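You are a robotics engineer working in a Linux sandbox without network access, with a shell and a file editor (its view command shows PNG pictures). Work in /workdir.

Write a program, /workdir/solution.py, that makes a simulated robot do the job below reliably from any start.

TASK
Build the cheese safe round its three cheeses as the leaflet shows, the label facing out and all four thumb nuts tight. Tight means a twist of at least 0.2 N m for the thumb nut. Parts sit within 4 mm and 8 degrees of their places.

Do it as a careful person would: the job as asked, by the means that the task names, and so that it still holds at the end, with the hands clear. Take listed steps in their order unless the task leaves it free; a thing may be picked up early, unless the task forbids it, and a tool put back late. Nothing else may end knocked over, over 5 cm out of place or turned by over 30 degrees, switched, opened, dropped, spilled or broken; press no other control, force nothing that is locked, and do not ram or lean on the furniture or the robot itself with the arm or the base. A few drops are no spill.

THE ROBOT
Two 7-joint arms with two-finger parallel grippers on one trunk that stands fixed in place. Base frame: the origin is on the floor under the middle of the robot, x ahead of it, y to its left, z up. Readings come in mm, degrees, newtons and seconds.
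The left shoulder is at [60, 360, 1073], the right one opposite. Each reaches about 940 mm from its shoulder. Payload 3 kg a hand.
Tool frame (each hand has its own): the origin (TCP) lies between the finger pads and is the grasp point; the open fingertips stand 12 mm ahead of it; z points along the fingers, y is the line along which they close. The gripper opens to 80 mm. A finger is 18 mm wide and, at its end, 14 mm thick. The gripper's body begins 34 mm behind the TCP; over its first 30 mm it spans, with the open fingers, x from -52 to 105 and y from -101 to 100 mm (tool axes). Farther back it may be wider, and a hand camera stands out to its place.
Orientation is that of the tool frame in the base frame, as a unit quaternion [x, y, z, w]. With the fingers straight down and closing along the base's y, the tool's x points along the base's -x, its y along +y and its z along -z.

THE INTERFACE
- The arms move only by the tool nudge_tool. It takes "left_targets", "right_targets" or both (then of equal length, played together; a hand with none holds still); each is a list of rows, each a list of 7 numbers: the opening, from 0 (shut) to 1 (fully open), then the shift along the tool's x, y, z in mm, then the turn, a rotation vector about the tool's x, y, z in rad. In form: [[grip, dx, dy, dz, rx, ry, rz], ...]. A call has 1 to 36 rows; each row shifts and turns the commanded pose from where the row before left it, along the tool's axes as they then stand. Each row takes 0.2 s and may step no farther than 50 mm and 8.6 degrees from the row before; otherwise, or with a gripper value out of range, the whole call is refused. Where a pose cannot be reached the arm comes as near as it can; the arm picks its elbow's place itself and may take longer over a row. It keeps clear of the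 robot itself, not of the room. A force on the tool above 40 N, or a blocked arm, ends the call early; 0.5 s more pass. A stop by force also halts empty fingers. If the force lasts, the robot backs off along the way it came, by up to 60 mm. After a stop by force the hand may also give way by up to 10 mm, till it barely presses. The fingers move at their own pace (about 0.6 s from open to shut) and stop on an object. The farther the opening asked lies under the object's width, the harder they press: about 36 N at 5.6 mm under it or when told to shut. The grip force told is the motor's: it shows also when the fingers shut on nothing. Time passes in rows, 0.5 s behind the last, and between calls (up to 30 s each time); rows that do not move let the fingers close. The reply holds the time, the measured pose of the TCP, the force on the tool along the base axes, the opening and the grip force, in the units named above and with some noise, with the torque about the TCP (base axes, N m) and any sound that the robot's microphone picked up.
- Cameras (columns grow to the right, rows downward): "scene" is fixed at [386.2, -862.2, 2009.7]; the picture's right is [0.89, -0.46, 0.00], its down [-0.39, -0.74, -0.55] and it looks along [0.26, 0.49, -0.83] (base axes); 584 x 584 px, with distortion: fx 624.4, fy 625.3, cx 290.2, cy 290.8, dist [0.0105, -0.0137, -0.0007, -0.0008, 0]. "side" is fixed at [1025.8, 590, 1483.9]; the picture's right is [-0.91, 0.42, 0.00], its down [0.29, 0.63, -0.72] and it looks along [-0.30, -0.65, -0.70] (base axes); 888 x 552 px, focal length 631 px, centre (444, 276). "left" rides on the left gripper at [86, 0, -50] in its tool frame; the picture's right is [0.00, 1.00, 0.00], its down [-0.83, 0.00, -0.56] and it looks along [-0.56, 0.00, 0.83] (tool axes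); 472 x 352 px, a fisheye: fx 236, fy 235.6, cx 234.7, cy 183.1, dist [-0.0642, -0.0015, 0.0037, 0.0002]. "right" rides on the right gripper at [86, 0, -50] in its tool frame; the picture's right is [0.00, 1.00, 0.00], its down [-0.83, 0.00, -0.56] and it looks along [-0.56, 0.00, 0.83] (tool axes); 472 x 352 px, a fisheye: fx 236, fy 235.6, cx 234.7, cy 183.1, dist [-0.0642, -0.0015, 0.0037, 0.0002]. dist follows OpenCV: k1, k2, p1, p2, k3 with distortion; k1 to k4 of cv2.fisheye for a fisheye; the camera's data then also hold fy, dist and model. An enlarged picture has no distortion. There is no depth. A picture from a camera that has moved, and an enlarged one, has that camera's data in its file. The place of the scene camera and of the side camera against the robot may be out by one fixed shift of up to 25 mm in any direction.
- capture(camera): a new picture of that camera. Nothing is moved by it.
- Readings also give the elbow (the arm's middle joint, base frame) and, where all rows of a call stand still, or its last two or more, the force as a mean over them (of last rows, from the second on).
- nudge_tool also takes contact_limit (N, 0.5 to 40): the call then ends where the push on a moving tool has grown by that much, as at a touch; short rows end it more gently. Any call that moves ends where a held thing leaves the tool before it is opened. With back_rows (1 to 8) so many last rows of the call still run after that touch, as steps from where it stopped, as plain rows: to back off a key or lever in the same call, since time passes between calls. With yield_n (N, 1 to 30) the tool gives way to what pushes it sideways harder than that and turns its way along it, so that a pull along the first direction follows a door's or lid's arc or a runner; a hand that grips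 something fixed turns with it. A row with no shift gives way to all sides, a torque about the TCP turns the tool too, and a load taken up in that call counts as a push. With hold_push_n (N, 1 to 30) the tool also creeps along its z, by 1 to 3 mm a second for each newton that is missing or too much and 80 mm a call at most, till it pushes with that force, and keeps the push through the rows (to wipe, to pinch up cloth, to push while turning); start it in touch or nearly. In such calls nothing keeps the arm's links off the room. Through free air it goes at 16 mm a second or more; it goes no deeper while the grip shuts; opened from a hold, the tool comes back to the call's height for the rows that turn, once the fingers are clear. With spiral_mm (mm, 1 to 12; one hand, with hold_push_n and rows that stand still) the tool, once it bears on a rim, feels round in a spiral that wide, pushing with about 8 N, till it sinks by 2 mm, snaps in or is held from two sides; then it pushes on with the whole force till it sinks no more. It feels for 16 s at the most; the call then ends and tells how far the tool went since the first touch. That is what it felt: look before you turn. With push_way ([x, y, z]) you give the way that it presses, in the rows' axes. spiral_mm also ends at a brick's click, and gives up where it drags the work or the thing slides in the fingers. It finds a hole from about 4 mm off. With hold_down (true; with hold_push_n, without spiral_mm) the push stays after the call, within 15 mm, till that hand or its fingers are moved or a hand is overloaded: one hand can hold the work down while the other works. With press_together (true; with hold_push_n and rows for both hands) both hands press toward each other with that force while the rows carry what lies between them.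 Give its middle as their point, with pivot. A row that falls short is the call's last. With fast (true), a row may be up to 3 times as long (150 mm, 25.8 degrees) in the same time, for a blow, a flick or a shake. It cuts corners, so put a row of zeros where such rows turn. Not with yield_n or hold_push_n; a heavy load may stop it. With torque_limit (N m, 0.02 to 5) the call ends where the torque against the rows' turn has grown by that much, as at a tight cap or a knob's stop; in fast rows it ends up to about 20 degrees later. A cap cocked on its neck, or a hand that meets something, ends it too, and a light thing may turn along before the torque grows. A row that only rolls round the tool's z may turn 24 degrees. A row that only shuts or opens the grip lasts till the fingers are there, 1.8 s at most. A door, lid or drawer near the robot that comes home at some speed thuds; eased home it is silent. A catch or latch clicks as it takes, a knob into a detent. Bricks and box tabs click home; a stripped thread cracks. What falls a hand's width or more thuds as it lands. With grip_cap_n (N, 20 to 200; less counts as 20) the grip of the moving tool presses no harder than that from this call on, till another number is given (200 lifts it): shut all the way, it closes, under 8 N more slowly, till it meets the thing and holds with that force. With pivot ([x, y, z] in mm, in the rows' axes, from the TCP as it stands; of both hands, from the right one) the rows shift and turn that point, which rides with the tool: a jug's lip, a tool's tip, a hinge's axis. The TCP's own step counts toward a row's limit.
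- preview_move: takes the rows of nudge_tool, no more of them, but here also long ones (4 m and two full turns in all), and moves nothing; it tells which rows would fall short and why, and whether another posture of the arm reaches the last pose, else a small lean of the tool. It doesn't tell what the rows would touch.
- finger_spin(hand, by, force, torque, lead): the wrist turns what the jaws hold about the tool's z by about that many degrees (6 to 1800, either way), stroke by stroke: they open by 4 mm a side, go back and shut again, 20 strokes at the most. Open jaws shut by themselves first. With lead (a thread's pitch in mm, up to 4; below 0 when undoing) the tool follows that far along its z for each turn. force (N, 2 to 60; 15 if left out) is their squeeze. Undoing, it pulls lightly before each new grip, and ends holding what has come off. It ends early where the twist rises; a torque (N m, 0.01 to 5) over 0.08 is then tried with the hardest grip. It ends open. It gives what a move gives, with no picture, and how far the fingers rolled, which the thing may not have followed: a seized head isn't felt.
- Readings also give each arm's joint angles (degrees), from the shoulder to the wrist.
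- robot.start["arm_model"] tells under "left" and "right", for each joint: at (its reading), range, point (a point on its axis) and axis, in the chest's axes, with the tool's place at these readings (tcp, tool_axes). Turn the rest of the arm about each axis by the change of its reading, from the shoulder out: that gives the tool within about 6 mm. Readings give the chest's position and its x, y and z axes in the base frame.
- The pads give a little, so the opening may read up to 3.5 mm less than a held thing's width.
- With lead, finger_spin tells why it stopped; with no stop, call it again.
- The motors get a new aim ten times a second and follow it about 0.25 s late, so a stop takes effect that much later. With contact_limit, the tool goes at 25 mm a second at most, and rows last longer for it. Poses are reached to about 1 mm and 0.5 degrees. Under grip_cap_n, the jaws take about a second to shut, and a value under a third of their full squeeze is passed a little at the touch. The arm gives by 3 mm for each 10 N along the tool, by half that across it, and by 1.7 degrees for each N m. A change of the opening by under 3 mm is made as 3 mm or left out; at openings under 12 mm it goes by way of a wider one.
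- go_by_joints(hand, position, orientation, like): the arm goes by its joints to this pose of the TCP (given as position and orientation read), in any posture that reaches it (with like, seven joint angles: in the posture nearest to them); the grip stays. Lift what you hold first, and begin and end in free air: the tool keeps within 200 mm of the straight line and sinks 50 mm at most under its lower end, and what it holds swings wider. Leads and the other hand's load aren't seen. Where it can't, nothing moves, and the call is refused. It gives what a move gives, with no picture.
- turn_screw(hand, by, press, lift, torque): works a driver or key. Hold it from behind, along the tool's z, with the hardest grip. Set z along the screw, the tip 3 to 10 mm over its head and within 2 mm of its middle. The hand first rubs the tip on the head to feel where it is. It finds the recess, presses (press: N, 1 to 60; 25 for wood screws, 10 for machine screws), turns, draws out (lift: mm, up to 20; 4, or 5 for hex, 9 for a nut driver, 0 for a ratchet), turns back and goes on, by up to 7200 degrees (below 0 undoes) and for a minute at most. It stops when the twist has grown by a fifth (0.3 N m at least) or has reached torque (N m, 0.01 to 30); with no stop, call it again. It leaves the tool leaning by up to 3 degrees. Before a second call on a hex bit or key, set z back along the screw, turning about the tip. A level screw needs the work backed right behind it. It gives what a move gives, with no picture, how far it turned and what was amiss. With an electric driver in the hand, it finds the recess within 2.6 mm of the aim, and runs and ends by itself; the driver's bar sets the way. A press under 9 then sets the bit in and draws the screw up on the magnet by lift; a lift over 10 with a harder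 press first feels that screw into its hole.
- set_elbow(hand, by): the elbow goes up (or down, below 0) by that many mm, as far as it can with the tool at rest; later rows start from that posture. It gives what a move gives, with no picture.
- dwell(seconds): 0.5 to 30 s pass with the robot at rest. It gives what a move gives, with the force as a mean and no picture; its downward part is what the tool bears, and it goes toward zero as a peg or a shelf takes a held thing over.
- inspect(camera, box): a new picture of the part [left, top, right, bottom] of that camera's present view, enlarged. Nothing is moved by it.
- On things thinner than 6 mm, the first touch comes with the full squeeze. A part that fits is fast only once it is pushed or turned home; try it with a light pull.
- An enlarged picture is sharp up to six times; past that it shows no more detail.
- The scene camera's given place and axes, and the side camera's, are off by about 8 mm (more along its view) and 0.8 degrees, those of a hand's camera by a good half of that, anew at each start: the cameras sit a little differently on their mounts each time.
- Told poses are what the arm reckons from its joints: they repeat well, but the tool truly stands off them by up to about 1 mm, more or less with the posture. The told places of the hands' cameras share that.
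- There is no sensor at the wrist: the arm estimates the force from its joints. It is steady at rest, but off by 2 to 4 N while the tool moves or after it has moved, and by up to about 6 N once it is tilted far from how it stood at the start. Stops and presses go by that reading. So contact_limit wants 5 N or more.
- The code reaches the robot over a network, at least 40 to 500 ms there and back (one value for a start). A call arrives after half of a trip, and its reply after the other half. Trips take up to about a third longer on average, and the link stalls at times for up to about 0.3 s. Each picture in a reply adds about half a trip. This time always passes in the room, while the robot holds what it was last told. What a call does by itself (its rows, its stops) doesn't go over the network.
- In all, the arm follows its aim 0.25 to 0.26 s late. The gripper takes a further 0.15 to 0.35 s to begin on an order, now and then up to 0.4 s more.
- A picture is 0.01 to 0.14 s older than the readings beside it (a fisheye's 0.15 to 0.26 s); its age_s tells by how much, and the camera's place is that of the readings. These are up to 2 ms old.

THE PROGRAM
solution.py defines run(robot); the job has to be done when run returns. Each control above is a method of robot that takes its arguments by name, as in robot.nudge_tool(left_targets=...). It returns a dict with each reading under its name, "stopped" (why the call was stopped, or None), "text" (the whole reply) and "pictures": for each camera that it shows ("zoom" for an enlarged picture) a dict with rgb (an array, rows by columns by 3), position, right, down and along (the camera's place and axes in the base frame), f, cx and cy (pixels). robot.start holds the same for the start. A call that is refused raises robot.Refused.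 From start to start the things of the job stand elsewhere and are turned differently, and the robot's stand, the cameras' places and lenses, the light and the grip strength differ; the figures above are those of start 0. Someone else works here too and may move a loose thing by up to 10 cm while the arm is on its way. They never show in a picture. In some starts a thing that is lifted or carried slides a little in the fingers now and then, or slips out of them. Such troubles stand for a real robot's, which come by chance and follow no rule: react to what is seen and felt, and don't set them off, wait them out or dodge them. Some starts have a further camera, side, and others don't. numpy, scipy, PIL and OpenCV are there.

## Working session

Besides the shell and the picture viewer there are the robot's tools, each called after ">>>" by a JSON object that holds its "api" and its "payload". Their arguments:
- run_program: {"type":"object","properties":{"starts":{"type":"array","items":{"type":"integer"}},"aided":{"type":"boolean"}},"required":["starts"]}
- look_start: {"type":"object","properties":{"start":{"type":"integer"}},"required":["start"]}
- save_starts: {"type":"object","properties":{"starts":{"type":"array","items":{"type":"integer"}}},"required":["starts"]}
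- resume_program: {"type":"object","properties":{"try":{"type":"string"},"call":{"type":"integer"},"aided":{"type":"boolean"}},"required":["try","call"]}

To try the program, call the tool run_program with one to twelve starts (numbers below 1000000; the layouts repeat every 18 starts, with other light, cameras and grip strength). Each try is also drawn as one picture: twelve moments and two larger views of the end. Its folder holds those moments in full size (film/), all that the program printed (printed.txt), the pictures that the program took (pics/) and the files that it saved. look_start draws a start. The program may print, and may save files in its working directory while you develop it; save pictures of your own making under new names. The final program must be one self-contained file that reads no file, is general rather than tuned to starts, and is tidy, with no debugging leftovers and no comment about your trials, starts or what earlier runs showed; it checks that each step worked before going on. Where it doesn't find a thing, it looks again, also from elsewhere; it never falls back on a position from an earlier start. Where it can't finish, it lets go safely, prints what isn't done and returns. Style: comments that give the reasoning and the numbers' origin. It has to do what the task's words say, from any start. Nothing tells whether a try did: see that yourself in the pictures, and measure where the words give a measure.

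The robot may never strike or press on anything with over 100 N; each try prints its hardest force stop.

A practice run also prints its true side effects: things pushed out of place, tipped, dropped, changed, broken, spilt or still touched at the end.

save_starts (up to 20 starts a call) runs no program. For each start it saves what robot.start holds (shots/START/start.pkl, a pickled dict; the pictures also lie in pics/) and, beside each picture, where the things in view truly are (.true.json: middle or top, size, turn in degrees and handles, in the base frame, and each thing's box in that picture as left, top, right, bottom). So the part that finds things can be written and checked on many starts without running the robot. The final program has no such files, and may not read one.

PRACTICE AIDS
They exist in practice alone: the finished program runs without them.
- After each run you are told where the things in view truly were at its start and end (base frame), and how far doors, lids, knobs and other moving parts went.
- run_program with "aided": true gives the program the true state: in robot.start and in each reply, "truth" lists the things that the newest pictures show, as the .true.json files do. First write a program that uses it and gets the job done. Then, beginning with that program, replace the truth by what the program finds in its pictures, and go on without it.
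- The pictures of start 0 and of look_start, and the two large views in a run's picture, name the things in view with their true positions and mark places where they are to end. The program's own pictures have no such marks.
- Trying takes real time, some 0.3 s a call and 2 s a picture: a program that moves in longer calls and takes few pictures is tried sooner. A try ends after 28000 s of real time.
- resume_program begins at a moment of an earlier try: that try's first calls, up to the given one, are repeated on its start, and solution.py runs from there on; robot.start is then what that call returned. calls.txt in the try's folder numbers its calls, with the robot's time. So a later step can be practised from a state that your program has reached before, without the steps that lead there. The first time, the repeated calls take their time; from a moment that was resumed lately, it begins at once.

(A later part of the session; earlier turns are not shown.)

```bash
cd /workdir; cat dev/bench.py
```

```text
# ----------------------------------------------------------------------------
# The bench: what stands where, and moving among it
# ----------------------------------------------------------------------------

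class Failure(Exception):
    """The job cannot go on."""


def freedom(part):
    if part.hand:
        return SUNK if part.kind == "nut" else GRIPPED_ROUND if part.shape.is_round else GRIPPED
    return STANDING_ROUND if part.shape.is_round and not part.has_fallen else STANDING


# Stances (x, y, z, yaw) of the left and right hand for a look round the table.
# They are high above everything, and far enough apart in yaw to tell a shift
# of the camera on its hand from a shift of what it sees.
LOOK_ROUND = [((590, 250, 1080, 180), (610, -260, 1080, 180)),
              ((660, -20, 1020, 180), (740, -330, 1010, 110)),
              ((720, 90, 1010, 90), (680, -480, 1010, 180)),
              ((720, 330, 1010, 110), (760, -330, 1010, 270))]

# Joint angles at the arms' rest, from the arm model. With the elbow upright, fingers that point forwards and down
# come in line with the forearm, where the wrist flips and runs into its ends; with the elbow to the right they stay 15 degrees off it.
UPRIGHT = [-15, 12, 0, 113, 0, 55, -15]
ELBOW_RIGHT = [80, 47, -90, 107, 50, 79, -45]


class Grip:
    """A way to hold a part: the tool's pose in the part's frame, the part's width there, and how far the
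    fingertips go down beside it. The hand looks from `hover` mm back; the open fingers have `margin` to each side."""

    is_makeshift = False

    def __init__(self, pose, width, depth, hover=45.0, drawback=0.0, settled=None, shut=0.0, margin=6.5):
        self.pose, self.width, self.depth, self.hover, self.drawback = pose, width, depth, hover, drawback
        self.opening, self.shut = width + 2 * margin, shut
        self.settled = pose if settled is None else settled     # once the pads have lined the part up


class Bench(Rig):
    def __init__(self, robot):
        super().__init__(robot)
        self.parts = []
        self.lost = []          # those of them that have to be searched for

    def all_of(self, *kinds):
        return [part for part in self.parts if part.kind in kinds]

    @property
    def base(self):
        return self.all_of("base")[0]

    def built(self):
        return [part for part in self.parts if part.seat is not None]

    def pose_of(self, part):
        return getattr(self, part.hand).pose @ part.pose if part.hand else part.pose

    def in_room(self, arm=None):
        """The parts that stand free, and the one that this arm holds."""
        return [part for part in self.parts if part.hand in (None, arm and arm.name)]

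    def cloud(self, without=()):
        """Points on all that stands free; the one on the floor is there for an empty table."""
        return np.vstack([np.zeros(3)] + [apply(p.pose, p.shape.skin) for p in self.in_room() if p not in without])

    def follow(self, leader):
        """The base and what is built on it go together: where one of them is tells where all are."""
        pose = self.base.pose if leader.seat is None else leader.pose @ inverse(leader.seat)
        self.base.pose = placed(*pose[:3, 3], yaw_of(pose))
        for part in self.built():
            part.pose = self.base.pose @ part.seat

    def look(self, arm, part, sigma=None, least=0.45):
        """Enlarge a part and fit its pose. Returns whether it is there; if not, its pose stays as it was."""
        view, before = self.enlarged(arm, apply(part.pose, part.shape.skin), 10), part.pose
        if tilt_of(before) < 1:
            part.pose = placed(*part.place, yaw_of(before))
        if view and fit([view], {part: freedom(part) if sigma is None else sigma}, self.in_room(arm))[part] > least:
            return True
        part.pose = before
        return False

    # -- moving

    def way(self, arm, goal, cloud):
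        """Straight there if that is clear, but a load only for a short way. Else a load
        is kept low, and an empty hand goes up, across and down, no higher than need be."""
        distance, angle = gap(arm.pose, goal)
        short = not arm.held or np.linalg.norm(goal[:2, 3] - arm.pose[:2, 3]) < 60
        if distance < 15 and angle < 10 or short and is_clear(arm, [arm.aim, goal], cloud):
            return [goal]
        if arm.held:
            route = arm.route([arm.aim, *carry_route(arm, goal, cloud)], 29)
            return [arm.within_reach(pose) for pose in route[1:-1]] + [goal]
        for height in max(arm.aim[2, 3], goal[2, 3]) + np.arange(0, 330, 15):
            up, down = arm.climb(arm.aim, height), arm.climb(goal, height)[::-1]
            if height > 1130 or is_clear(arm, [up[-1], down[0]], cloud):
                break
        return up[1:] + down

    def travel(self, arm, goal, opening=None, make_room=True):
        """Go there past whatever stands between, while the other arm gets out of the way."""
        if opening is not None:
            arm.opening = opening
        arm.bound_for = goal
        goals, other = {arm: goal}, self.left if arm is self.right else self.right
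        if make_room and not other.held and gap(other.pose, other.rest)[0] > 20:
            goals[other] = other.rest
        cloud = self.cloud()
        self.move({mover: self.checked_way(mover, aim, cloud) for mover, aim in goals.items()}, settle=1)

    def checked_way(self, arm, goal, cloud):
        """With a tilted hand, a way can run the wrist into its ends. Then the fingers turn down half way; or the
        arm changes over by its joints, so high that its load may sink by 50 mm and still clear the rods."""
        poses = self.way(arm, goal, cloud)
        if max(arm.aim[2, 2], goal[2, 2]) < -np.cos(np.radians(15)) or self.can_follow(arm, poses):
            return poses
        for height, twist in product((960, 1060), (0, 60, -60)):
            up, down = arm.climb(arm.aim, height), arm.climb(goal, height)[::-1]
            place = (up[-1] + down[0])[:3, 3] / 2
            half_way = arm.within_reach(tool_pose(*place, arm.easy_yaw(place) + twist), 20)
            if is_clear(arm, [up[-1], half_way, down[0]], cloud) and self.can_follow(arm, [*up, half_way, *down]):
                return [*up, half_way, *down]
        for height in (1110, 1030):
            if self.can_follow(arm, arm.climb(arm.aim, height)):
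                self.move({arm: arm.climb(arm.aim, height)})
                self.go_by_joints(arm, [arm.climb(goal, over)[-1] for over in (1110, 1080, 1140)], UPRIGHT)
                break
        poses = self.way(arm, goal, cloud)
        if not self.can_follow(arm, poses):
            raise Mishap(f"the {arm.name} arm finds no way")
        return poses

    def feel(self, arm, goal, limit=7.0, step=5.0):
        """Go slowly to the goal and stop at a touch. Returns how far before the goal that came, 0 if none did.
        The stop comes 0.25 s late, which adds about 4 N for each mm of a step: short steps where a touch is likely."""
        stopped = self.play({arm: arm.rows([goal], step) + arm.still(1)}, contact_limit=limit)
        if stopped and "as much as was asked" not in stopped:
            raise Mishap(stopped)
        return gap(arm.pose, goal)[0] if stopped else 0.0

    def take_posture(self, arm, posture=UPRIGHT, slack=45):
        """Passing near the upright, the upper arm winds up bit by bit, which swings the elbow to one side."""
        has_flipped = arm.joints[5] < 0
        if (abs(arm.joints[2] - posture[2]) > slack or has_flipped) and not arm.held:
            self.travel(arm, arm.rest, make_room=False)
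            self.go_by_joints(arm, [arm.within_reach(raised(arm.rest, height)) for height in (40, 70, 10)], posture)

    def set_opening(self, arm, opening):
        arm.opening = opening
        self.play({arm: arm.still(1)})

    # -- taking and leaving

    def rate_grips(self, arm, part, grips):
        """The cost of the best grip, and that grip or None. It has most room for the
        fingers and least turn of the wrist, and hasn't gone wrong before."""
        cloud, best, least = self.cloud([part]), None, np.inf
        for grip in grips:
            tool = part.pose @ grip.pose
            way_in = [tool @ shift(z=-back) for back in np.linspace(grip.hover, 0, 3)]
            if (grip.drawback < least and arm.reaches(tool) and arm.reaches(way_in[0], 2)
                    and table_clearance(tool, grip.opening) > 1):
                room = min(clearance(pose, grip.opening, cloud) for pose in way_in)
                cost = grip.drawback + 40 / max(room, 0.1) + abs(arm.twist(tool)) / 90 + 3 * arm.misses_at(way_in[0]) ** 2
                if room > 1.5 and cost < least:
                    best, least = grip, cost
        return least, best

    def best_grip(self, arm, part, grips):
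        return self.rate_grips(arm, part, grips)[1]

    def approach(self, arm, part, grips):
        """Look at the part from just before it, again if it isn't quite where it was; then
        bring the open fingers round it. Returns the grip, or None if this arm has none."""
        for _ in range(5):
            grip, before = self.best_grip(arm, part, grips), part.pose
            if grip is None:
                return None
            self.travel(arm, part.pose @ grip.pose @ shift(z=-grip.hover), grip.opening)
            # A toppled panel shows only its edge from here; the search has seen it better.
            if not (isinstance(part.shape, FlatPanel) or self.look(arm, part)):
                self.lost.append(part)
                raise Mishap(f"the {part.kind} isn't where it was")
            if gap(before, part.pose)[0] < 8 and self.best_grip(arm, part, [grip]):
                self.reach_round(arm, part, grip)
                return grip
        raise Mishap(f"the {part.kind} can't be made out from close by")

    def reach_round(self, arm, part, grip):
        goal = part.pose @ grip.pose
        self.move({arm: [goal @ shift(z=-grip.depth - 5)]})
        if self.feel(arm, goal) > 2.5:
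            self.move({arm: [goal @ shift(z=-grip.hover)]})
            raise Mishap(f"the fingers met something on their way round the {part.kind}")

    def close_on(self, arm, part, grip):
        """Shut the fingers and check by their opening that the part is between them."""
        self.set_opening(arm, grip.shut)
        if not arm.pinches(grip):
            width = arm.width
            self.set_opening(arm, grip.opening)
            self.move({arm: [arm.pose @ shift(z=-grip.hover)]})
            raise Mishap(f"the fingers stopped at {width:.0f} mm, not on the {part.kind}")
        # The pads line the part up across them; along them it stays where it was.
        off = to_step(inverse(arm.pose) @ part.pose @ grip.pose) * (1, 0, 1, 0, 1, 0)
        part.pose, part.hand = from_step(off) @ inverse(grip.settled), arm.name
        arm.held, arm.grip = part, grip

    def take(self, arm, part, grips):
        """Returns the grip, or None if this arm has none."""
        if part.home is None:
            part.home = part.pose
        try:
            grip = self.approach(arm, part, grips)
            if grip:
                self.close_on(arm, part, grip)
        except Mishap:
            if part.has_fallen or isinstance(part.shape, FlatPanel):    # it may lie otherwise than it seemed to
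                self.lost.append(part)
            raise
        return grip

    def leave(self, arm):
        """From now on the held part counts as standing where it is."""
        part, arm.held = arm.held, None
        part.pose, part.hand = arm.pose @ part.pose, None

    def let_go(self, arm):
        if arm.held:
            self.leave(arm)
        self.set_opening(arm, arm.grip.opening)
        self.move({arm: [arm.within_reach(arm.aim @ shift(z=-arm.grip.hover))]}, settle=1)

    def lift(self, arm, height):
        self.move({arm: [arm.within_reach(raised(arm.aim, height))]}, step=20)

    def tool_for(self, arm, pose, height=0.0):
        """Where the tool has to be for the held part to be this high over a pose."""
        return raised(pose, height) @ inverse(arm.held.pose)

    def put_down(self, arm, pose):
        """Set the held part down and see where it has come to rest."""
        part = arm.held
        self.travel(arm, self.tool_for(arm, pose, 20))
        if part.kind in PANELS:     # one that hangs askew swings level as it lands
            self.feel(arm, self.tool_for(arm, pose, -6), step=2.0)
        else:
            with suppress(Mishap):  # if it can't be made out in the fingers, it goes all the way by feel
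                self.check_hold(arm)
                self.move({arm: [self.tool_for(arm, pose, 5)]})
            self.feel(arm, self.tool_for(arm, pose, -0.7), step=2.0)
        self.let_go(arm)
        part.pose = part.home = pose
        if tilt_of(pose) > 1 or part.shape is not SHAPES[part.kind] or not self.look(arm, part):
            self.lost.append(part)
            self.find_lost()

    def view_of_held(self, arm):
        return self.enlarged(arm, apply(self.pose_of(arm.held), arm.held.shape.skin), 16)

    def check_hold(self, arm, sigma=None):
        """See how the part sits in the fingers now. Returns by how many degrees it has swung."""
        part, before = arm.held, arm.held.pose
        if fit_held(self.view_of_held(arm), part, freedom(part) if sigma is None else sigma, self.in_room(arm)) < 0.45:
            part.pose = before
            raise Mishap(f"the {part.kind} doesn't sit in the fingers as it did")
        return gap(before, part.pose)[1]

    def against_table(self, arm, tool):
        """A pose near this one, and on the way to it, with bare table under the held part and behind
        its foot: wood doesn't show against wood. The lines of sight lean by 27 degrees."""
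        room, offsets = room_map(self.cloud(), TABLE_AREA), lattice((-200, -200, 0), (260, 400, 0), 20)
        backdrop, places = apply(tool, lattice((-140, -30, 0), (0, 30, 0), 20)), tool[:3, 3] + offsets
        cost = (1.5 * np.linalg.norm(offsets, axis=1) + 0.5 * np.linalg.norm((places - arm.pose[:3, 3])[:, :2], axis=1)
                + 4 * (110 - room(places)).clip(0))
        return next((frame(offset) @ tool for offset in offsets[np.argsort(cost)]
                     if room(backdrop + offset).min() > 18 and arm.is_at_ease(frame(offset) @ tool)), tool)

    def best_lie(self, arm):
        """How the held part can be set down with the fingers closing level and the hand off the table: as nearly
        upright as can be. A round part rolls to rest from any lean; a tall one has to settle upright, or else lie."""
        part = arm.held
        steady = np.degrees(np.arctan2(0.7 * part.shape.high[1], part.shape.middle[2]))
        attitudes = [tool_pose(0, 0, 0, 0, tilt) @ frame(axes=part.pose[:3, :3]) for tilt in sorted(range(-77, 78), key=abs)]
        for attitude in sorted(attitudes, key=lambda attitude: tilt_of(attitude) // 2.5):
            lean = tilt_of(attitude)
            lie = part.shape.resting(attitude if lean > 2.5 else np.eye(4))
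            if ((part.shape.is_round or lean < max(steady, 2.5) or abs(lean - 90) < 2.5)
                    and table_clearance(self.tool_for(arm, shift(800, 0, TABLE) @ lie), arm.grip.opening) > 1):
                return lie
        raise Failure(f"the {part.kind} can't be set down as it is held")

    def free_spots(self, arm, keep_clear):
        """Poses for the held part, on the table or the slate, the roomiest first. The right arm reaches them too, unless
        the part only has to keep clear of something. One that is going to lie is stood up best with its top to the right."""
        def awkwardness(pose):
            tool = self.tool_for(arm, pose)
            return abs(arm.twist(tool)) + 10 * arm.want_of_bend(tool) + 300 * pose[1, 2] * (tilt_of(pose) > 45)

        part, lie, cloud = arm.held, self.best_lie(arm), self.cloud()
        things, slate = np.vstack([cloud, keep_clear]), self.all_of("slate")[0]
        on_table = lattice((600, -300, TABLE), (800, 300, TABLE), 10)
        on_slate = apply(slate.pose, lattice((-90, 0, SLATE_TOP), (90, 0, SLATE_TOP), 10))
        room = np.r_[room_map(things, ROOM)(on_table).clip(0, 90),
                     room_map(things[things[:, 2] > TABLE + SLATE_TOP + 2], ROOM)(on_slate).clip(0, 75) - 25]
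        spots = np.vstack([on_table, on_slate])
        too_far = self.right.spare_reach(spots + 15 * UP) < 15
        merit = (np.minimum(room, spots[:, 0] - 570) - 20 * too_far
                 - np.linalg.norm(spots - self.pose_of(part)[:3, 3], axis=1) / 30)
        for spot, is_too_far in zip(spots[np.argsort(-merit)], too_far[np.argsort(-merit)]):
            if arm.spare_reach(spot + 15 * UP) > 15 and (len(keep_clear) or not is_too_far):
                for pose in sorted((placed(*spot, yaw) @ lie for yaw in range(0, 360, 30)), key=awkwardness):
                    tool = self.tool_for(arm, pose, 9)
                    way = [raised(tool, 15), *(tool @ shift(z=-back) for back in np.linspace(0, arm.grip.hover, 4))]
                    if not arm.misses_at(tool) and clearance(tool, arm.grip.opening, cloud, part) > 8 and all(
                            arm.reaches(each, 12) and arm.want_of_bend(each) < 15 and clearance(each, 80, cloud) > 8
                            for each in way):
                        yield pose

    def free_spot(self, arm, keep_clear=np.zeros((0, 3))):
        spots = list(islice(self.free_spots(arm, keep_clear), 12))
        if not spots:
            raise Failure(f"there is no room to put the {arm.held.kind} down")
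        return next((spot for spot in spots if self.can_follow(arm, [self.tool_for(arm, spot)])), spots[0])

    # -- things that are not where they were

    def lookout(self, arm, pose):
        """A place to look from, as far over this pose as need be; an empty hand opens wide, so that it hides least."""
        if not arm.held:
            arm.opening = 80.0
        cloud = self.cloud()
        for height in range(60 if arm.held else 0, 300, 20):
            stand = arm.within_reach(raised(pose, height), 20)
            if clearance(stand, arm.span, cloud, arm.held) > 15:
                break
        return stand

    def views_round(self, part, close):
        """Three pictures by the nearer arm: enlarged ones from close by, yet over all loose parts, or wide ones."""
        place = part.middle
        arm = min(self.arms, key=lambda arm: np.linalg.norm(place - arm.shoulder))
        self.take_posture(arm)
        height, views = max(place[2], TABLE + 25) + 130 if close else 1010, []
        for twist in np.array([100, 0, -100]) * (1 if arm.twist(arm.aim) > 0 else -1):
            self.travel(arm, self.lookout(arm, tool_pose(*place[:2], height, arm.easy_yaw(place) + twist) @ shift(50)))
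            views.append(self.enlarged(arm, apply(part.pose, part.shape.skin), 25) if close else self.picture(arm))
        return [view for view in views if view]

    def look_from(self, stances):
        cloud = self.cloud()
        self.move({arm: self.way(arm, self.lookout(arm, tool_pose(*stance)), cloud)
                   for arm, stance in zip(self.arms, stances)}, settle=2)
        return [self.picture(arm) for arm in self.arms]

    def search(self, part):
        """Look round the part's last place, then over the whole table, and check each likely place from close by.
        Chance alone gives a support of up to 0.5, so a find under 0.62 is taken only if there is no better one."""
        gone = [self.base, *self.built()] if part is self.base or part.seat is not None else []
        others = [other for other in self.in_room() if other not in gone + self.lost]
        cargo, best, most = self.built() if part is self.base else [], None, 0.5
        for attempt in range(4):
            if attempt % 2:
                stances = np.add(LOOK_ROUND, np.array([-4, 20, 0, 10]) * (attempt - 1))
                views, area = [view for pair in stances for view in self.look_from(pair)], TABLE_AREA
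            else:
                views, area = self.views_round(part, close=False), (part.middle[:2] - 170, part.middle[:2] + 170)
            for guess in islice(likely_places(part, views, area, others, cargo), 3):
                close = self.views_round(guess, close=True)
                found, support = make_out(guess, close, others, cargo)
                if support > most:
                    best, most = (found.shape, oriented(found, part.pose, close)), support
                if support > 0.62:
                    break
            if most > 0.62 or best and attempt:
                part.shape, part.pose = best
                return self.follow(part)
        raise Failure(f"the {part.kind} is not to be found")

    def find_lost(self):
        while self.lost:
            self.search(self.lost[0])
            self.lost = [part for part in self.lost if part is not self.lost[0]]

    def withdraw(self, arm, least=0):
        """Rise gently, by `least` mm or more, until the hand and its load are clear of everything."""
        def room(pose):
            return min(clearance(pose, arm.span, cloud, arm.held), table_clearance(pose, arm.span, arm.held) + 5)

        cloud = self.cloud(self.lost)
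        height = next((height for height in range(least, 200, 5) if room(raised(arm.aim, height)) >= 12), 200)
        for _ in range(3):
            if height >= 3:
                height = self.feel(arm, arm.within_reach(raised(arm.aim, height)), limit=12.0)

    def get_clear(self):
        """After a mishap: open the empty hands, note what has left the fingers, and rise off the work."""
        self.play({arm: arm.still(2) for arm in self.arms})
        for arm in self.arms:
            is_open = arm.squeeze <= 2
            if arm.held and not arm.pinches(arm.grip):
                self.lost.append(arm.held)
                self.leave(arm)
                is_open = False
            if arm.held or is_open:
                self.withdraw(arm)
            else:
                self.set_opening(arm, arm.grip.opening)
                self.withdraw(arm, int(arm.grip.hover))

    def stand_down(self):
        """Put back whatever is still held, by feel, and take the hands away."""
        with suppress(Mishap, self.robot.Refused):
            self.get_clear()
        for arm in self.arms:
            with suppress(Mishap, Failure, self.robot.Refused):
                if arm.held:
                    spot = arm.held.home
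                    tool = self.tool_for(arm, spot)
                    if not arm.reaches(tool) or table_clearance(tool, arm.grip.opening) < 1:
                        spot = self.free_spot(arm)
                    self.travel(arm, self.tool_for(arm, spot, 35), make_room=False)
                    self.feel(arm, self.tool_for(arm, spot, -10), step=2.0)
                    self.let_go(arm)
                self.travel(arm, arm.rest, make_room=False)
```

```bash
cd /workdir; sed -n 1,470p dev/builder.py
```

```text
# ----------------------------------------------------------------------------
# Grips
# ----------------------------------------------------------------------------

NUT_HOLD = 15.0     # the TCP's height over a nut's underside
# The same for the cheeses, with their widths there: low down, where the cone is nearly upright too.
CHEESE_HOLDS = {"goat cheese": (15, 44.8), "washed cheese": (16, 44), "ashed cheese": (17, 42)}


def roof_grips():
    """By the handle. Where the arm is too short for that the hand leans, and
    the pads stay a little wider until the roof is lifted and turns with them."""
    return [Grip(tool_pose(0, 0, 27, yaw, 0, lean), 16 + abs(lean) / 5, 19, hover=70, drawback=abs(lean),
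                 settled=tool_pose(0, 0, 27, yaw))
            for lean in (0, 3, -3, 6, -6, 9, -9, 12, -12) for yaw in (0, 180)]


def rim_grips():
    """One finger in the base's recess, one outside its long edge. Off the middle,
    away from the camera's side, so that the camera clears the rod."""
    return [Grip(tool_pose(-side * along, 69.7 * edge, 28.3, 90 - 90 * side), 46.6, 5, hover=60)
            for along in (15, 22, 30) for side in (-1, 1) for edge in (-1, 1)]


def rack_grips():
    """By an end bar, 11 mm towards the camera, so that the rod passes between the hand's body and the camera."""
    return [Grip(tool_pose(82 * end, 11 * side, 25.5, 90 * side), 8, 15, hover=70)
            for end in (-1, 1) for side in (-1, 1)]


def cheese_grips(kind):
    """A little towards the rack's middle, which keeps the hand's body off the rods, or farther, past the posts.
    A cheese is round, so the hand may come from any side; squarely across the slate is best."""
    height, width = CHEESE_HOLDS[kind]
    depth = SHAPES[kind].high[2] - height + 12
    return [Grip(turn("z", about) @ tool_pose(-inward * np.sign(CHEESES[kind]), 0, height, yaw), width, depth,
                 hover=depth + 25, drawback=abs(about) / 10 + 4 * inward, shut=width - 3.5)
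            for inward in (3, 7) for about in range(-90, 90, 15) for yaw in (0, 180)]


def post_grips():
    """At the very top, so that the hand's body stays 4 mm over the rod when the post is home."""
    return [Grip(tool_pose(0, 0, POST_HEIGHT - 8, yaw), 26, 20) for yaw in (0, 90, 180, 270)]


def corner_grips(panel):
    """A top corner, with the hand tilted back in the panel's plane. That reaches
    farther, and leaves the top rail free for the other hand."""
    half = panel.shape.high[0]
    return [Grip(tool_pose(end * (half - inward), 0, PANEL_HEIGHT - 0.8 * inward, 90 - 90 * end, -tilt), 6,
                 1.3 * inward + 12, drawback=(12 - inward) + abs(tilt - 45) / 5, margin=12 if panel.has_fallen else 6.5)
            for end in (-1, 1) for inward in (12, 9, 6) for tilt in (35, 45, 55, 65)]


def rail_grip(panel, end):
    """The top rail, upright, so near one end that the camera looks down on that end's face."""
    return Grip(tool_pose(end * (panel.shape.high[0] - 42), 0, PANEL_HEIGHT - 8, 90 - 90 * end), 6, 20)


def nut_grips():
    """The fingertips end 3 mm over the nut's underside. It has no front, so its own x is taken along the tool's."""
    return [Grip(tool_pose(0, 0, NUT_HOLD, yaw), 25, 15, settled=tool_pose(0, 0, NUT_HOLD, 0))
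            for yaw in range(0, 360, 15)]


class Makeshift(Grip):
    """Only good for standing a part up, or for bringing it nearer."""

    is_makeshift = True


def handy(arm, part, grips):
    """Those grips with which the hand comes from above, keeps its wrist bent and stays clear of the part itself."""
    return [grip for grip in grips for tool in [part.pose @ grip.pose]
            if tool[2, 2] < -0.3 and arm.reaches(tool) and arm.want_of_bend(tool) < 20
            and clearance(grip.pose, grip.opening, part.shape.skin) > 1]


def post_makeshifts(post):
    """For one that has toppled or stands too far off; the fingers stop 5 mm short. At 40 degrees to its axis,
    the hand can both take it lying and stand it up. Its two ends are alike, so at need its foot serves as its top."""
    ends = [(np.eye(4), 0)] + [(shift(z=POST_HEIGHT) @ turn("y", 180), 25)] * post.has_fallen
    return [Makeshift(end @ pose, 26, 26, hover=50, settled=pose, margin=margin,
                      drawback=abs(abs(tilt) - 40) / 2 + (118 - height) / 3 + 4 * (6.5 - margin) + flip)
            for tilt, yaw, height, margin in product(range(-115, 125, 10), range(0, 360, 90), (118, 108, 65), (6.5, 3))
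            for pose in [tool_pose(0, 0, height, yaw, tilt) @ shift(z=-5)] for end, flip in ends]


def round_makeshifts(part):
    """The same for a nut or a cheese. Best is a grip with which it comes upright between -15 and 45 degrees
    of tilt, as the hand then clears the table. A grip by its two faces can only move it to where there is room."""
    if part.kind == "nut":
        heights, width, short, squeeze = (6, 11), 25, 7, np.inf
    else:
        heights, width, short, squeeze = CHEESE_HOLDS[part.kind][:1], CHEESE_HOLDS[part.kind][1], 3, 3.5
    level = np.degrees(np.arctan2(part.pose[2, 1], part.pose[2, 0]))
    holds = [(tool_pose(0, 0, height, level + yaw, tilt), width, max(abs(tilt - 15) - 30, 0) / 2 + (height - heights[0]) / 3)
             for tilt, yaw, height in product(range(-175, 185, 10), range(0, 360, 15), heights)]
    holds += [(frame(part.shape.middle) @ turn("z", level + about) @ turn("x", 90) @ tool_pose(0, 0, 0, yaw),
               part.shape.high[2], 40) for about in range(0, 360, 15) for yaw in (0, 180)]
    # Where there is little room, the fingers open less widely, and take it only with their tips.
    return [Makeshift(pose @ shift(z=-short - less), span, 0.7 * width + 8, hover=0.7 * width + 33, margin=6.5 - less,
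                      shut=max(span - squeeze, 0), drawback=drawback + 30 * slope + 4 * less)
            for pose, span, drawback in holds for slope in [abs(part.pose[2, :3] @ pose[:3, 1])] if slope < 0.45
            for less in (0, 3)]


def panel_makeshifts(panel):
    """For one that leans on something: anywhere on the top rail or high on a stile, at any tilt in its plane."""
    half = panel.shape.high[0]
    spots = [*product(np.linspace(12 - half, half - 12, 7), [PANEL_HEIGHT - 8]), *product((9 - half, half - 9), (104, 88))]
    return [Makeshift(tool_pose(x, 0, z, yaw, tilt), 6, 30, hover=50, drawback=abs(tilt) / 10 + (PANEL_HEIGHT - z) / 10)
            for (x, z), yaw, tilt in product(spots, (0, 180), range(-60, 61, 15))]


def makeshift_grips(part):
    grips = round_makeshifts(part) if part.shape.is_round else post_makeshifts(part) if part.kind == "post" else []
    return sorted(grips, key=lambda grip: grip.drawback)


def pressing_grips(part, shut):
    """The fingertips on a part that lies flat, best where it is lowest. Wide open, they press about its middle or along
    a rim; shut, anywhere on the rim. For each place and turn of the hand, a list of tilts, which reach farther."""
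    if part.has_fallen:
        width, thickness, height = part.shape.high
        face = shift(z=height / 2) @ turn("x", -90 * np.sign(part.pose[2, 1])) @ shift(z=thickness)
        half, spots = np.array([width, height / 2]), [face @ turn("z", 90)]
    else:
        face, half, spots = shift(z=part.shape.top), part.shape.boxes[0, 1, :2], []
    for quarter in range(4):
        along, out = half[quarter % 2], half[1 - quarter % 2]
        spare = along - 56      # beside the fingers
        spots += [face @ turn("z", 90 * quarter) @ shift(x, out - 10)
                  for x in ((0, spare, -spare) if spare > 20 else (0,) if spare > 0 else ())]
    if shut:
        spots = [face @ shift(*(half - 10) * way) for way in product((-1, 0, 1), repeat=2) if any(way)]
    spots = [raised(part.pose @ spot, 6) for spot in spots]
    lowest = min(spot[2, 3] for spot in spots)
    # A tilted fingertip touches with its lower edge, 9 mm off its middle.
    return [[Grip(inverse(part.pose) @ tool_pose(*spot[:3, 3], yaw_of(spot) + yaw, tilt) @ shift(5 * np.sign(tilt), 0, -12),
                  4 if shut else 80, 0, margin=0, drawback=abs(tilt) + spot[2, 3] - lowest + 40 * shut)
             for tilt in (0, 20, -20, 28, -28, 35, -35)]
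            for spot in spots for yaw in (range(0, 360, 30) if shut else (90, 270))]


# ----------------------------------------------------------------------------
# The job
# ----------------------------------------------------------------------------

CHEESES = {"goat cheese": -52, "ashed cheese": 0, "washed cheese": 52}     # along the rack, as the leaflet shows
# Each panel with the rods that it stands between. The front is the base's -y side.
WALLS = [("long panel", ((-95, 70), (95, 70))), ("short panel", ((95, -70), (95, 70))),
         ("short panel", ((-95, -70), (-95, 70))), ("labelled panel", ((-95, -70), (95, -70)))]
POST_YAWS = {(-95, -70): 0, (95, -70): 90, (95, 70): 180, (-95, 70): 270}     # both grooves face along the walls

# All fits have about 1 mm of play. Where a part lands on a rim, these steps to the side are tried in turn.
SIDESTEPS = [(0, 0), (0, 0), (0.7, 0.7), (-0.7, -0.7), (0.7, -0.7), (-0.7, 0.7), (1.3, 0), (-1.3, 0), (0, 1.3), (0, -1.3)]
GROOVE_STEPS = [0, 0, 1.2, -1.2, 0.5, -0.5, 2.3, -2.3]

# A panel goes in one corner at a time. Each stage names the corner that it tests (0 near, 1 far) and its
# poses: the near corner's distance from its groove's floor, its depth, and how much higher the far corner is.
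# Backing the near end against its groove's floor gives the far corner all of the play.
ENTRY = [(0, [(2.5, 4, 10)]), (1, [(-0.2, 4, 7), (-0.3, 7, 1.5)]), (1, [(0.3, 15, 0.5)])]

# By way of these stances the left wrist stays bent on its way to a level grip, and back from it; from the arm model.
TO_LEVEL, FROM_LEVEL = (640, 250, 940, 180, 0, -90), (670, 70, 960, 180, 10, 20)

PITCH = 1.0         # of the rods' M6 thread
STROKE = 280.0      # what the wrist can turn through, with 15 degrees to spare at each end
TIGHT = 0.2         # N m, as the task asks


def edge_goal(panel, props):
    """A panel that lies flat can't be pinched. Its goal is the table's front edge before the left arm, with the grip
    at a top corner 30 mm out in the air. If it lies on something, it first has to get 18 mm clear of that."""
    grip = min(corner_grips(panel), key=lambda grip: grip.drawback - (panel.pose @ grip.pose)[2, 1])
    fingers = (panel.pose @ grip.pose)[:3, 2]
    heading = np.degrees(np.arctan2(fingers[1], fingers[0])) - yaw_of(panel.pose)
    face = lattice((-panel.shape.high[0], 0, 0), (panel.shape.high[0], 0, PANEL_HEIGHT), 20)
    if not len(props) and abs(panel.pose[2, 1]) < np.cos(np.radians(6)):    # something unseen is under its higher half
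        props = apply(panel.pose, face[apply(panel.pose, face)[:, 2] > panel.middle[2]])
    room = room_map(props, ROOM)

    def to_edge(carried, yaws):
        x, y, _ = np.moveaxis(carried(grip.pose[:3, 3]), -1, 0)
        misses = np.abs(x - TABLE_AREA[0][0] + 30) - 6, np.abs(y - 65) - 85, np.abs(wrap(yaws + heading - 17)) - 15
        return 20 * np.clip(misses, 0, None).sum(0)

    def off_props(carried, yaws):
        return 100 * (18 - np.min([room(carried(point)) for point in face], 0)).clip(0) + to_edge(carried, yaws) / 50

    return off_props if len(props) else to_edge


def reach_goal(arm, grips, things=np.zeros((0, 3))):
    """Any place where the arm has 35 mm to spare at one of these grips, and the hand has room among the things."""
    def goal_cost(carried, yaws):
        places = np.array([carried(grip.pose[:3, 3]) for grip in grips])
        return (20 * (35 - arm.spare_reach(places)).clip(0) + 5 * (110 - room(places)).clip(0)).min(0)

    room = room_map(things, ROOM)
    return goal_cost


class Builder(Bench):
    def __init__(self, robot):
        super().__init__(robot)
        self.surveys = 0
        self.shaken = False     # has something come down near the cheeses?
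        self.label_side = -1    # the sign of y on the labelled panel's outer face

    def steps(self):
        steps = [("look round", self.survey), ("clear the roof out of the way", self.park_roof),
                 ("bring the base within reach", self.fetch_base), ("rack", self.fit_rack),
                 ("slide the base to the work place", self.slide_to_work)]
        steps += [(kind, partial(self.set_cheese, kind)) for kind in CHEESES]
        steps += [(f"post {i + 1}", partial(self.set_post, rod)) for i, rod in enumerate(RODS)]
        steps += [(kind, partial(self.set_panel, kind, rods)) for kind, rods in WALLS]
        steps += [("roof", self.set_roof)]
        steps += [(f"nut {i + 1}", partial(self.set_nut, rod)) for i, rod in enumerate(RODS)]
        return steps

    def carry_out(self, step):
        """A step takes up from wherever its part is, so after a mishap it can simply be begun again."""
        for attempt in range(8):
            try:
                if attempt:
                    self.get_clear()
                    if attempt % 3 == 0 and self.built():     # what goes wrong again and again may be the base's place
                        self.lost.append(self.top_board())
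                    self.shaken |= any(np.linalg.norm((part.middle - self.base.place)[:2]) < 250 for part in self.lost)
                    self.find_lost()
                self.take_posture(self.right)
                step()
                break
            except Mishap as mishap:
                print(f"Starting the step again: {mishap}.")
                for arm in self.arms:
                    arm.misses.append(arm.bound_for)
        else:
            raise Failure("it went wrong eight times")
        # Once a wall stands, the hand can't get at the cheeses any more.
        if self.shaken and not any(part.kind in PANELS for part in self.built()):
            self.shaken = False
            self.carry_out(self.check_cheeses)

    # -- what is where

    def find(self, kind, views, count=1, foot=0.0):
        """Add so many parts of this kind, standing `foot` mm over the table, to the known ones."""
        for pose, _ in candidates(views, SHAPES[kind], *TABLE_AREA, count + 8, shift(z=foot)):
            part = Part(kind, pose)
            if overlaps(part, self.parts):
                continue
            reach = 14 if kind in PANELS else 6     # a panel's top says little about where it ends
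            support = fit(best_views(part, views), {part: freedom(part)}, self.parts, reach)[part]
            if support > 0.4 and not overlaps(part, self.parts):
                self.parts.append(part)
                if len(self.all_of(kind)) == count:
                    return
        raise Mishap(f"a {kind} is not to be seen")

    def find_plain_panels(self, views):
        """The stand has four slots 52 mm apart. The labelled panel is in the one at one end, the other long one at the
        other. The short ones between them are half hidden; each is looked at again before it is taken."""
        first = self.all_of("labelled panel")[0]
        guesses = [Part("long panel", first.pose @ shift(y=3 * 52 * side)) for side in (-1, 1)]
        supports = [fit(best_views(guess, views), {guess: STANDING}, self.parts)[guess] for guess in guesses]
        if max(supports) < 0.4:
            raise Mishap("the long panel is not to be seen")
        last = guesses[np.argmax(supports)]
        self.parts += [last] + [Part("short panel", between(first.pose, last.pose, share)) for share in (1 / 3, 2 / 3)]

    def survey(self):
        """Each new attempt looks from other places."""
        self.parts, views, sightings = [], [], []
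        jog = np.array([-8, 30, 0, 10]) * (-1) ** self.surveys * ((self.surveys + 1) // 2)
        self.surveys += 1
        for arm in self.arms:
            arm.camera.mount = nominal_mount()
        for stances in LOOK_ROUND:
            views += self.look_from(np.array(stances) + jog)
            if not self.parts:
                for view in views:
                    learn_table_tone(view)
                for kind in ("base", "roof"):
                    found = candidates(views[1:], SHAPES[kind], *TABLE_AREA, 1)
                    if not found:
                        raise Mishap(f"the {kind} is not to be seen")
                    self.parts.append(Part(kind, nearest_turn(found[0][0], -90, 180)))
            for view in views[-2:]:
                for part in self.parts:
                    seen = apply(view.seen_pose(part), part.shape.points)
                    if view.shows(seen).mean() > 0.7 and np.linalg.norm(seen, axis=1).mean() < 520:
                        arm = getattr(self, view.camera.hand)
                        sightings.append(sighting(self.enlarged(arm, apply(part.pose, part.shape.points), 15), part))
        cameras = [trace.view.camera for trace in calibrate(filter(None, sightings))]
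        if min(cameras.count(arm.camera) for arm in self.arms) < 2:
            raise Mishap("too little was seen to tell how the cameras sit")
        for kind, count, foot in [("rack", 1, 0), ("slate", 1, 0), *[(cheese, 1, SLATE_TOP) for cheese in CHEESES],
                                  ("post", 4, 0), ("nut", 4, 0), ("labelled panel", 1, STAND_FLOOR)]:
            self.find(kind, views, count, foot)
        self.find_plain_panels(views)
        for cheese in self.all_of(*CHEESES):
            cheese.pose = nearest_turn(placed(*cheese.place, yaw_of(self.all_of("slate")[0].pose)), -90, 180)
        self.parts += [Part("stand", panel.pose @ shift(z=-STAND_FLOOR)) for panel in self.all_of(*PANELS)]

    # -- step 1: the base, where the right arm reaches all four rods

    def park_roof(self):
        """The base has to pass where the roof lies. The roof waits at the table's
        right end, crosswise, with its middle 60 mm inside the edge."""
        arm = self.right
        roof = self.fetch("roof", roof_grips())
        self.lift(arm, 15)
        cloud = self.cloud()
        spots = [placed(x, TABLE_AREA[0][1] + 60, TABLE, yaw) for x in range(680, 780, 30) for yaw in (0, 180)]
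        self.put_down(arm, max(spots, key=lambda spot: clearance(self.tool_for(arm, spot), 16, cloud, roof)
                               - abs(arm.twist(self.tool_for(arm, spot))) / 5))

    def slide_base(self, grip, goal_cost):
        """With the fingers shut on the base or its rack."""
        arm, base = self.right, self.base
        moves = slide_planner(base, self.cloud([base, *self.built()]), 0, np.arange(-45, 46, 5), goal_cost)(arm, grip)
        if moves is None:
            raise Failure("there is no way to slide the base to where the arm can work on it")
        hold = inverse(arm.aim) @ base.pose
        try:
            self.move({arm: [move @ arm.aim for move in moves[::-2][::-1]]}, step=30, settle=1)
        finally:
            base.pose = arm.pose @ hold
            base.pose = placed(*base.place[:2], TABLE, yaw_of(base.pose))
            self.follow(base)

    def rack_seat(self, grip, spare):
        """The rack's seat, turned either way, at which the arm can keep this grip; None if there is none."""
        seats = placed(0, 0, FLOOR, 0), placed(0, 0, FLOOR, 180)
        return next((seat for seat in seats if self.right.reaches(self.base.pose @ seat @ grip.pose, spare)), None)

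    def fetch_base(self):
        arm, base = self.right, self.base
        for _ in range(6):
            if any(self.rack_seat(grip, 20) is not None for grip in rack_grips()):
                return
            grip = self.take(arm, base, rim_grips())
            if grip:
                self.leave(arm)
                self.slide_base(grip, reach_goal(arm, rack_grips()))
                self.let_go(arm)
                self.check_base(arm)
            else:
                self.drag(base, reach_goal(arm, rim_grips()))
        raise Failure("the base doesn't come along")

    # -- setting parts in

    def loose(self, kind):
        return [part for part in self.all_of(kind) if part.seat is None]

    def on_base(self, part):
        return (np.abs(apply(inverse(self.base.pose), self.pose_of(part)[:3, 3])[:2]) < self.base.shape.high[:2]).all()

    def top_board(self):
        """The base; once that is hidden under the roof, the roof, which tells as well where it is."""
        return next((part for part in self.built() if part.kind == "roof"), self.base)

    def check_base(self, arm):
        """See where the base is now. Its many parallel edges give even a wrong fit a support of 0.5."""
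        self.base.pose = placed(*self.base.place[:2], TABLE, yaw_of(self.base.pose))
        self.follow(self.base)
        board = self.top_board()
        if not self.look(arm, board, least=0.6):
            self.lost.append(board)
            raise Mishap("the base isn't where it was")
        self.follow(board)

    def surroundings(self, part):
        """Points of what is in a flat part's way, and of what it lies on. Loose nuts aren't in the way, as they can be moved."""
        (level, half), top = part.footprint(), apply(part.pose, part.shape.hull)[:, 2].max()
        obstacles, props = [np.zeros((0, 3))], [np.zeros((0, 3))]
        for other in self.in_room():
            points = apply(other.pose, other.shape.skin)
            outside = (np.abs(apply(inverse(level), points)[:, :2]) - half).max(1)
            is_low = points[:, 2] < top + 3
            bears = is_low & (other is not part) & (outside[is_low] < -3).any()
            props.append(points[bears])
            if other not in self.loose("nut"):
                obstacles.append(points[(outside > 8) & ~bears])
        return np.vstack(obstacles), np.vstack(props)

    def plan_drag(self, part, goal_cost):
        """The arm, grip and moves that bring a flat part nearest to its goal.
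        Shut fingers find room where open ones don't, but can't turn the part."""
        overhang, widest = (75, 180) if part.kind in PANELS else (0, 30)
        obstacles, best, least = self.surroundings(part)[0], None, np.inf
        for shut, turns in (False, np.arange(-widest, widest + 1, 10)), (True, np.zeros(1)):
            plan = slide_planner(part, obstacles, overhang, turns, goal_cost)
            for grips, arm in product(pressing_grips(part, shut), self.arms):
                grip = self.best_grip(arm, part, handy(arm, part, grips))
                moves = grip and plan(arm, grip)
                if moves and len(moves) > 1:
                    end = moves[-1] @ part.pose
                    cost = (goal_cost(partial(apply, end), yaw_of(end)) + 10 * (len(moves) + grip.drawback)
                            + 300 * arm.misses_at(raised(part.pose @ grip.pose, 30)))
                    if cost < least:
                        best, least = (arm, grip, moves), cost
        if best is None:
            raise Failure(f"the {part.kind} can be neither taken nor slid where it is")
        return best

    def drag(self, part, goal_cost):
        """The pads grip wood better than the table does, so a flat part follows fingertips that press on it."""
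        arm, grip, moves = self.plan_drag(part, goal_cost)
        swept = np.vstack([apply(move @ part.pose, lattice(part.shape.low, part.shape.high, 12)) for move in moves])
        for nut in self.loose("nut"):
            for mover in self.right, self.left:
                if room_map(swept, ROOM)(nut.place) < 30 and self.take(mover, nut, nut_grips()):
                    self.lift(mover, 15)
                    self.put_down(mover, self.free_spot(mover, swept))
                    break
        tool = part.pose @ grip.pose
        self.take_posture(arm)
        self.travel(arm, arm.within_reach(raised(tool, 30)), grip.opening)
        self.lost.append(part)
        if not self.feel(arm, raised(tool, 3), step=4.0):
            self.feel(arm, raised(tool, -14), step=1.0)
        hold = inverse(arm.pose) @ part.pose
        self.play({arm: arm.rows([move @ arm.aim for move in moves], 15, 5)},
                  hold_push_n=15 if part is self.base else 12, push_way=(-arm.aim[2, :3]).tolist())
        part.pose = arm.pose @ hold
        self.play({arm: arm.rows([arm.within_reach(raised(arm.aim, 40))], 20)})
        self.get_clear()
        self.find_lost()

    def way_to_take(self, kind, grips):
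        """An arm, a loose part and its grips, or None. What has toppled comes first, as it may be in the way."""
        def makeshifts(parts):
            for part in parts:
                yield min(((arm, part, handy(arm, part, makeshift_grips(part))) for arm in self.arms),
                          key=lambda choice: self.rate_grips(*choice)[0])

        parts = sorted(self.loose(kind), key=lambda part: np.linalg.norm(part.place - self.base.place))
        standing = [part for part in parts if not part.has_fallen]
        choices = chain(makeshifts(part for part in parts if part.has_fallen),
                        product((self.right, self.left), standing, [grips]), makeshifts(standing))
        return next((choice for choice in choices if self.best_grip(*choice)), None)

    def fetch(self, kind, grips):
        """Get a part of this kind into the right hand, and clear of what bore it. The left hand
        passes on, over the table, what lies too far; what has toppled is stood up first."""
        for _ in range(8):
            for arm in self.arms:
                if arm.held and (arm is self.left or arm.held.kind != kind or arm.grip.is_makeshift):
                    self.put_down(arm, self.free_spot(arm))
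            if self.right.held:
                return self.right.held
            choice = self.way_to_take(kind, grips)
            if choice:
                arm, part, _ = choice
                self.take_posture(arm)
                if self.take(*choice):
                    if self.on_base(part):
                        self.withdraw(arm)
                    self.lift(arm, 24 if kind == "post" else 15)    # over the nuts, and the slate
            elif flat := [part for part in self.loose(kind) if kind in ("roof", "rack") or part.shape is TOPPLED["post"]]:
                self.drag(flat[0], reach_goal(self.right, grips, self.cloud(flat)))
            else:
                raise Failure(f"no {kind} can be taken where it is")
```

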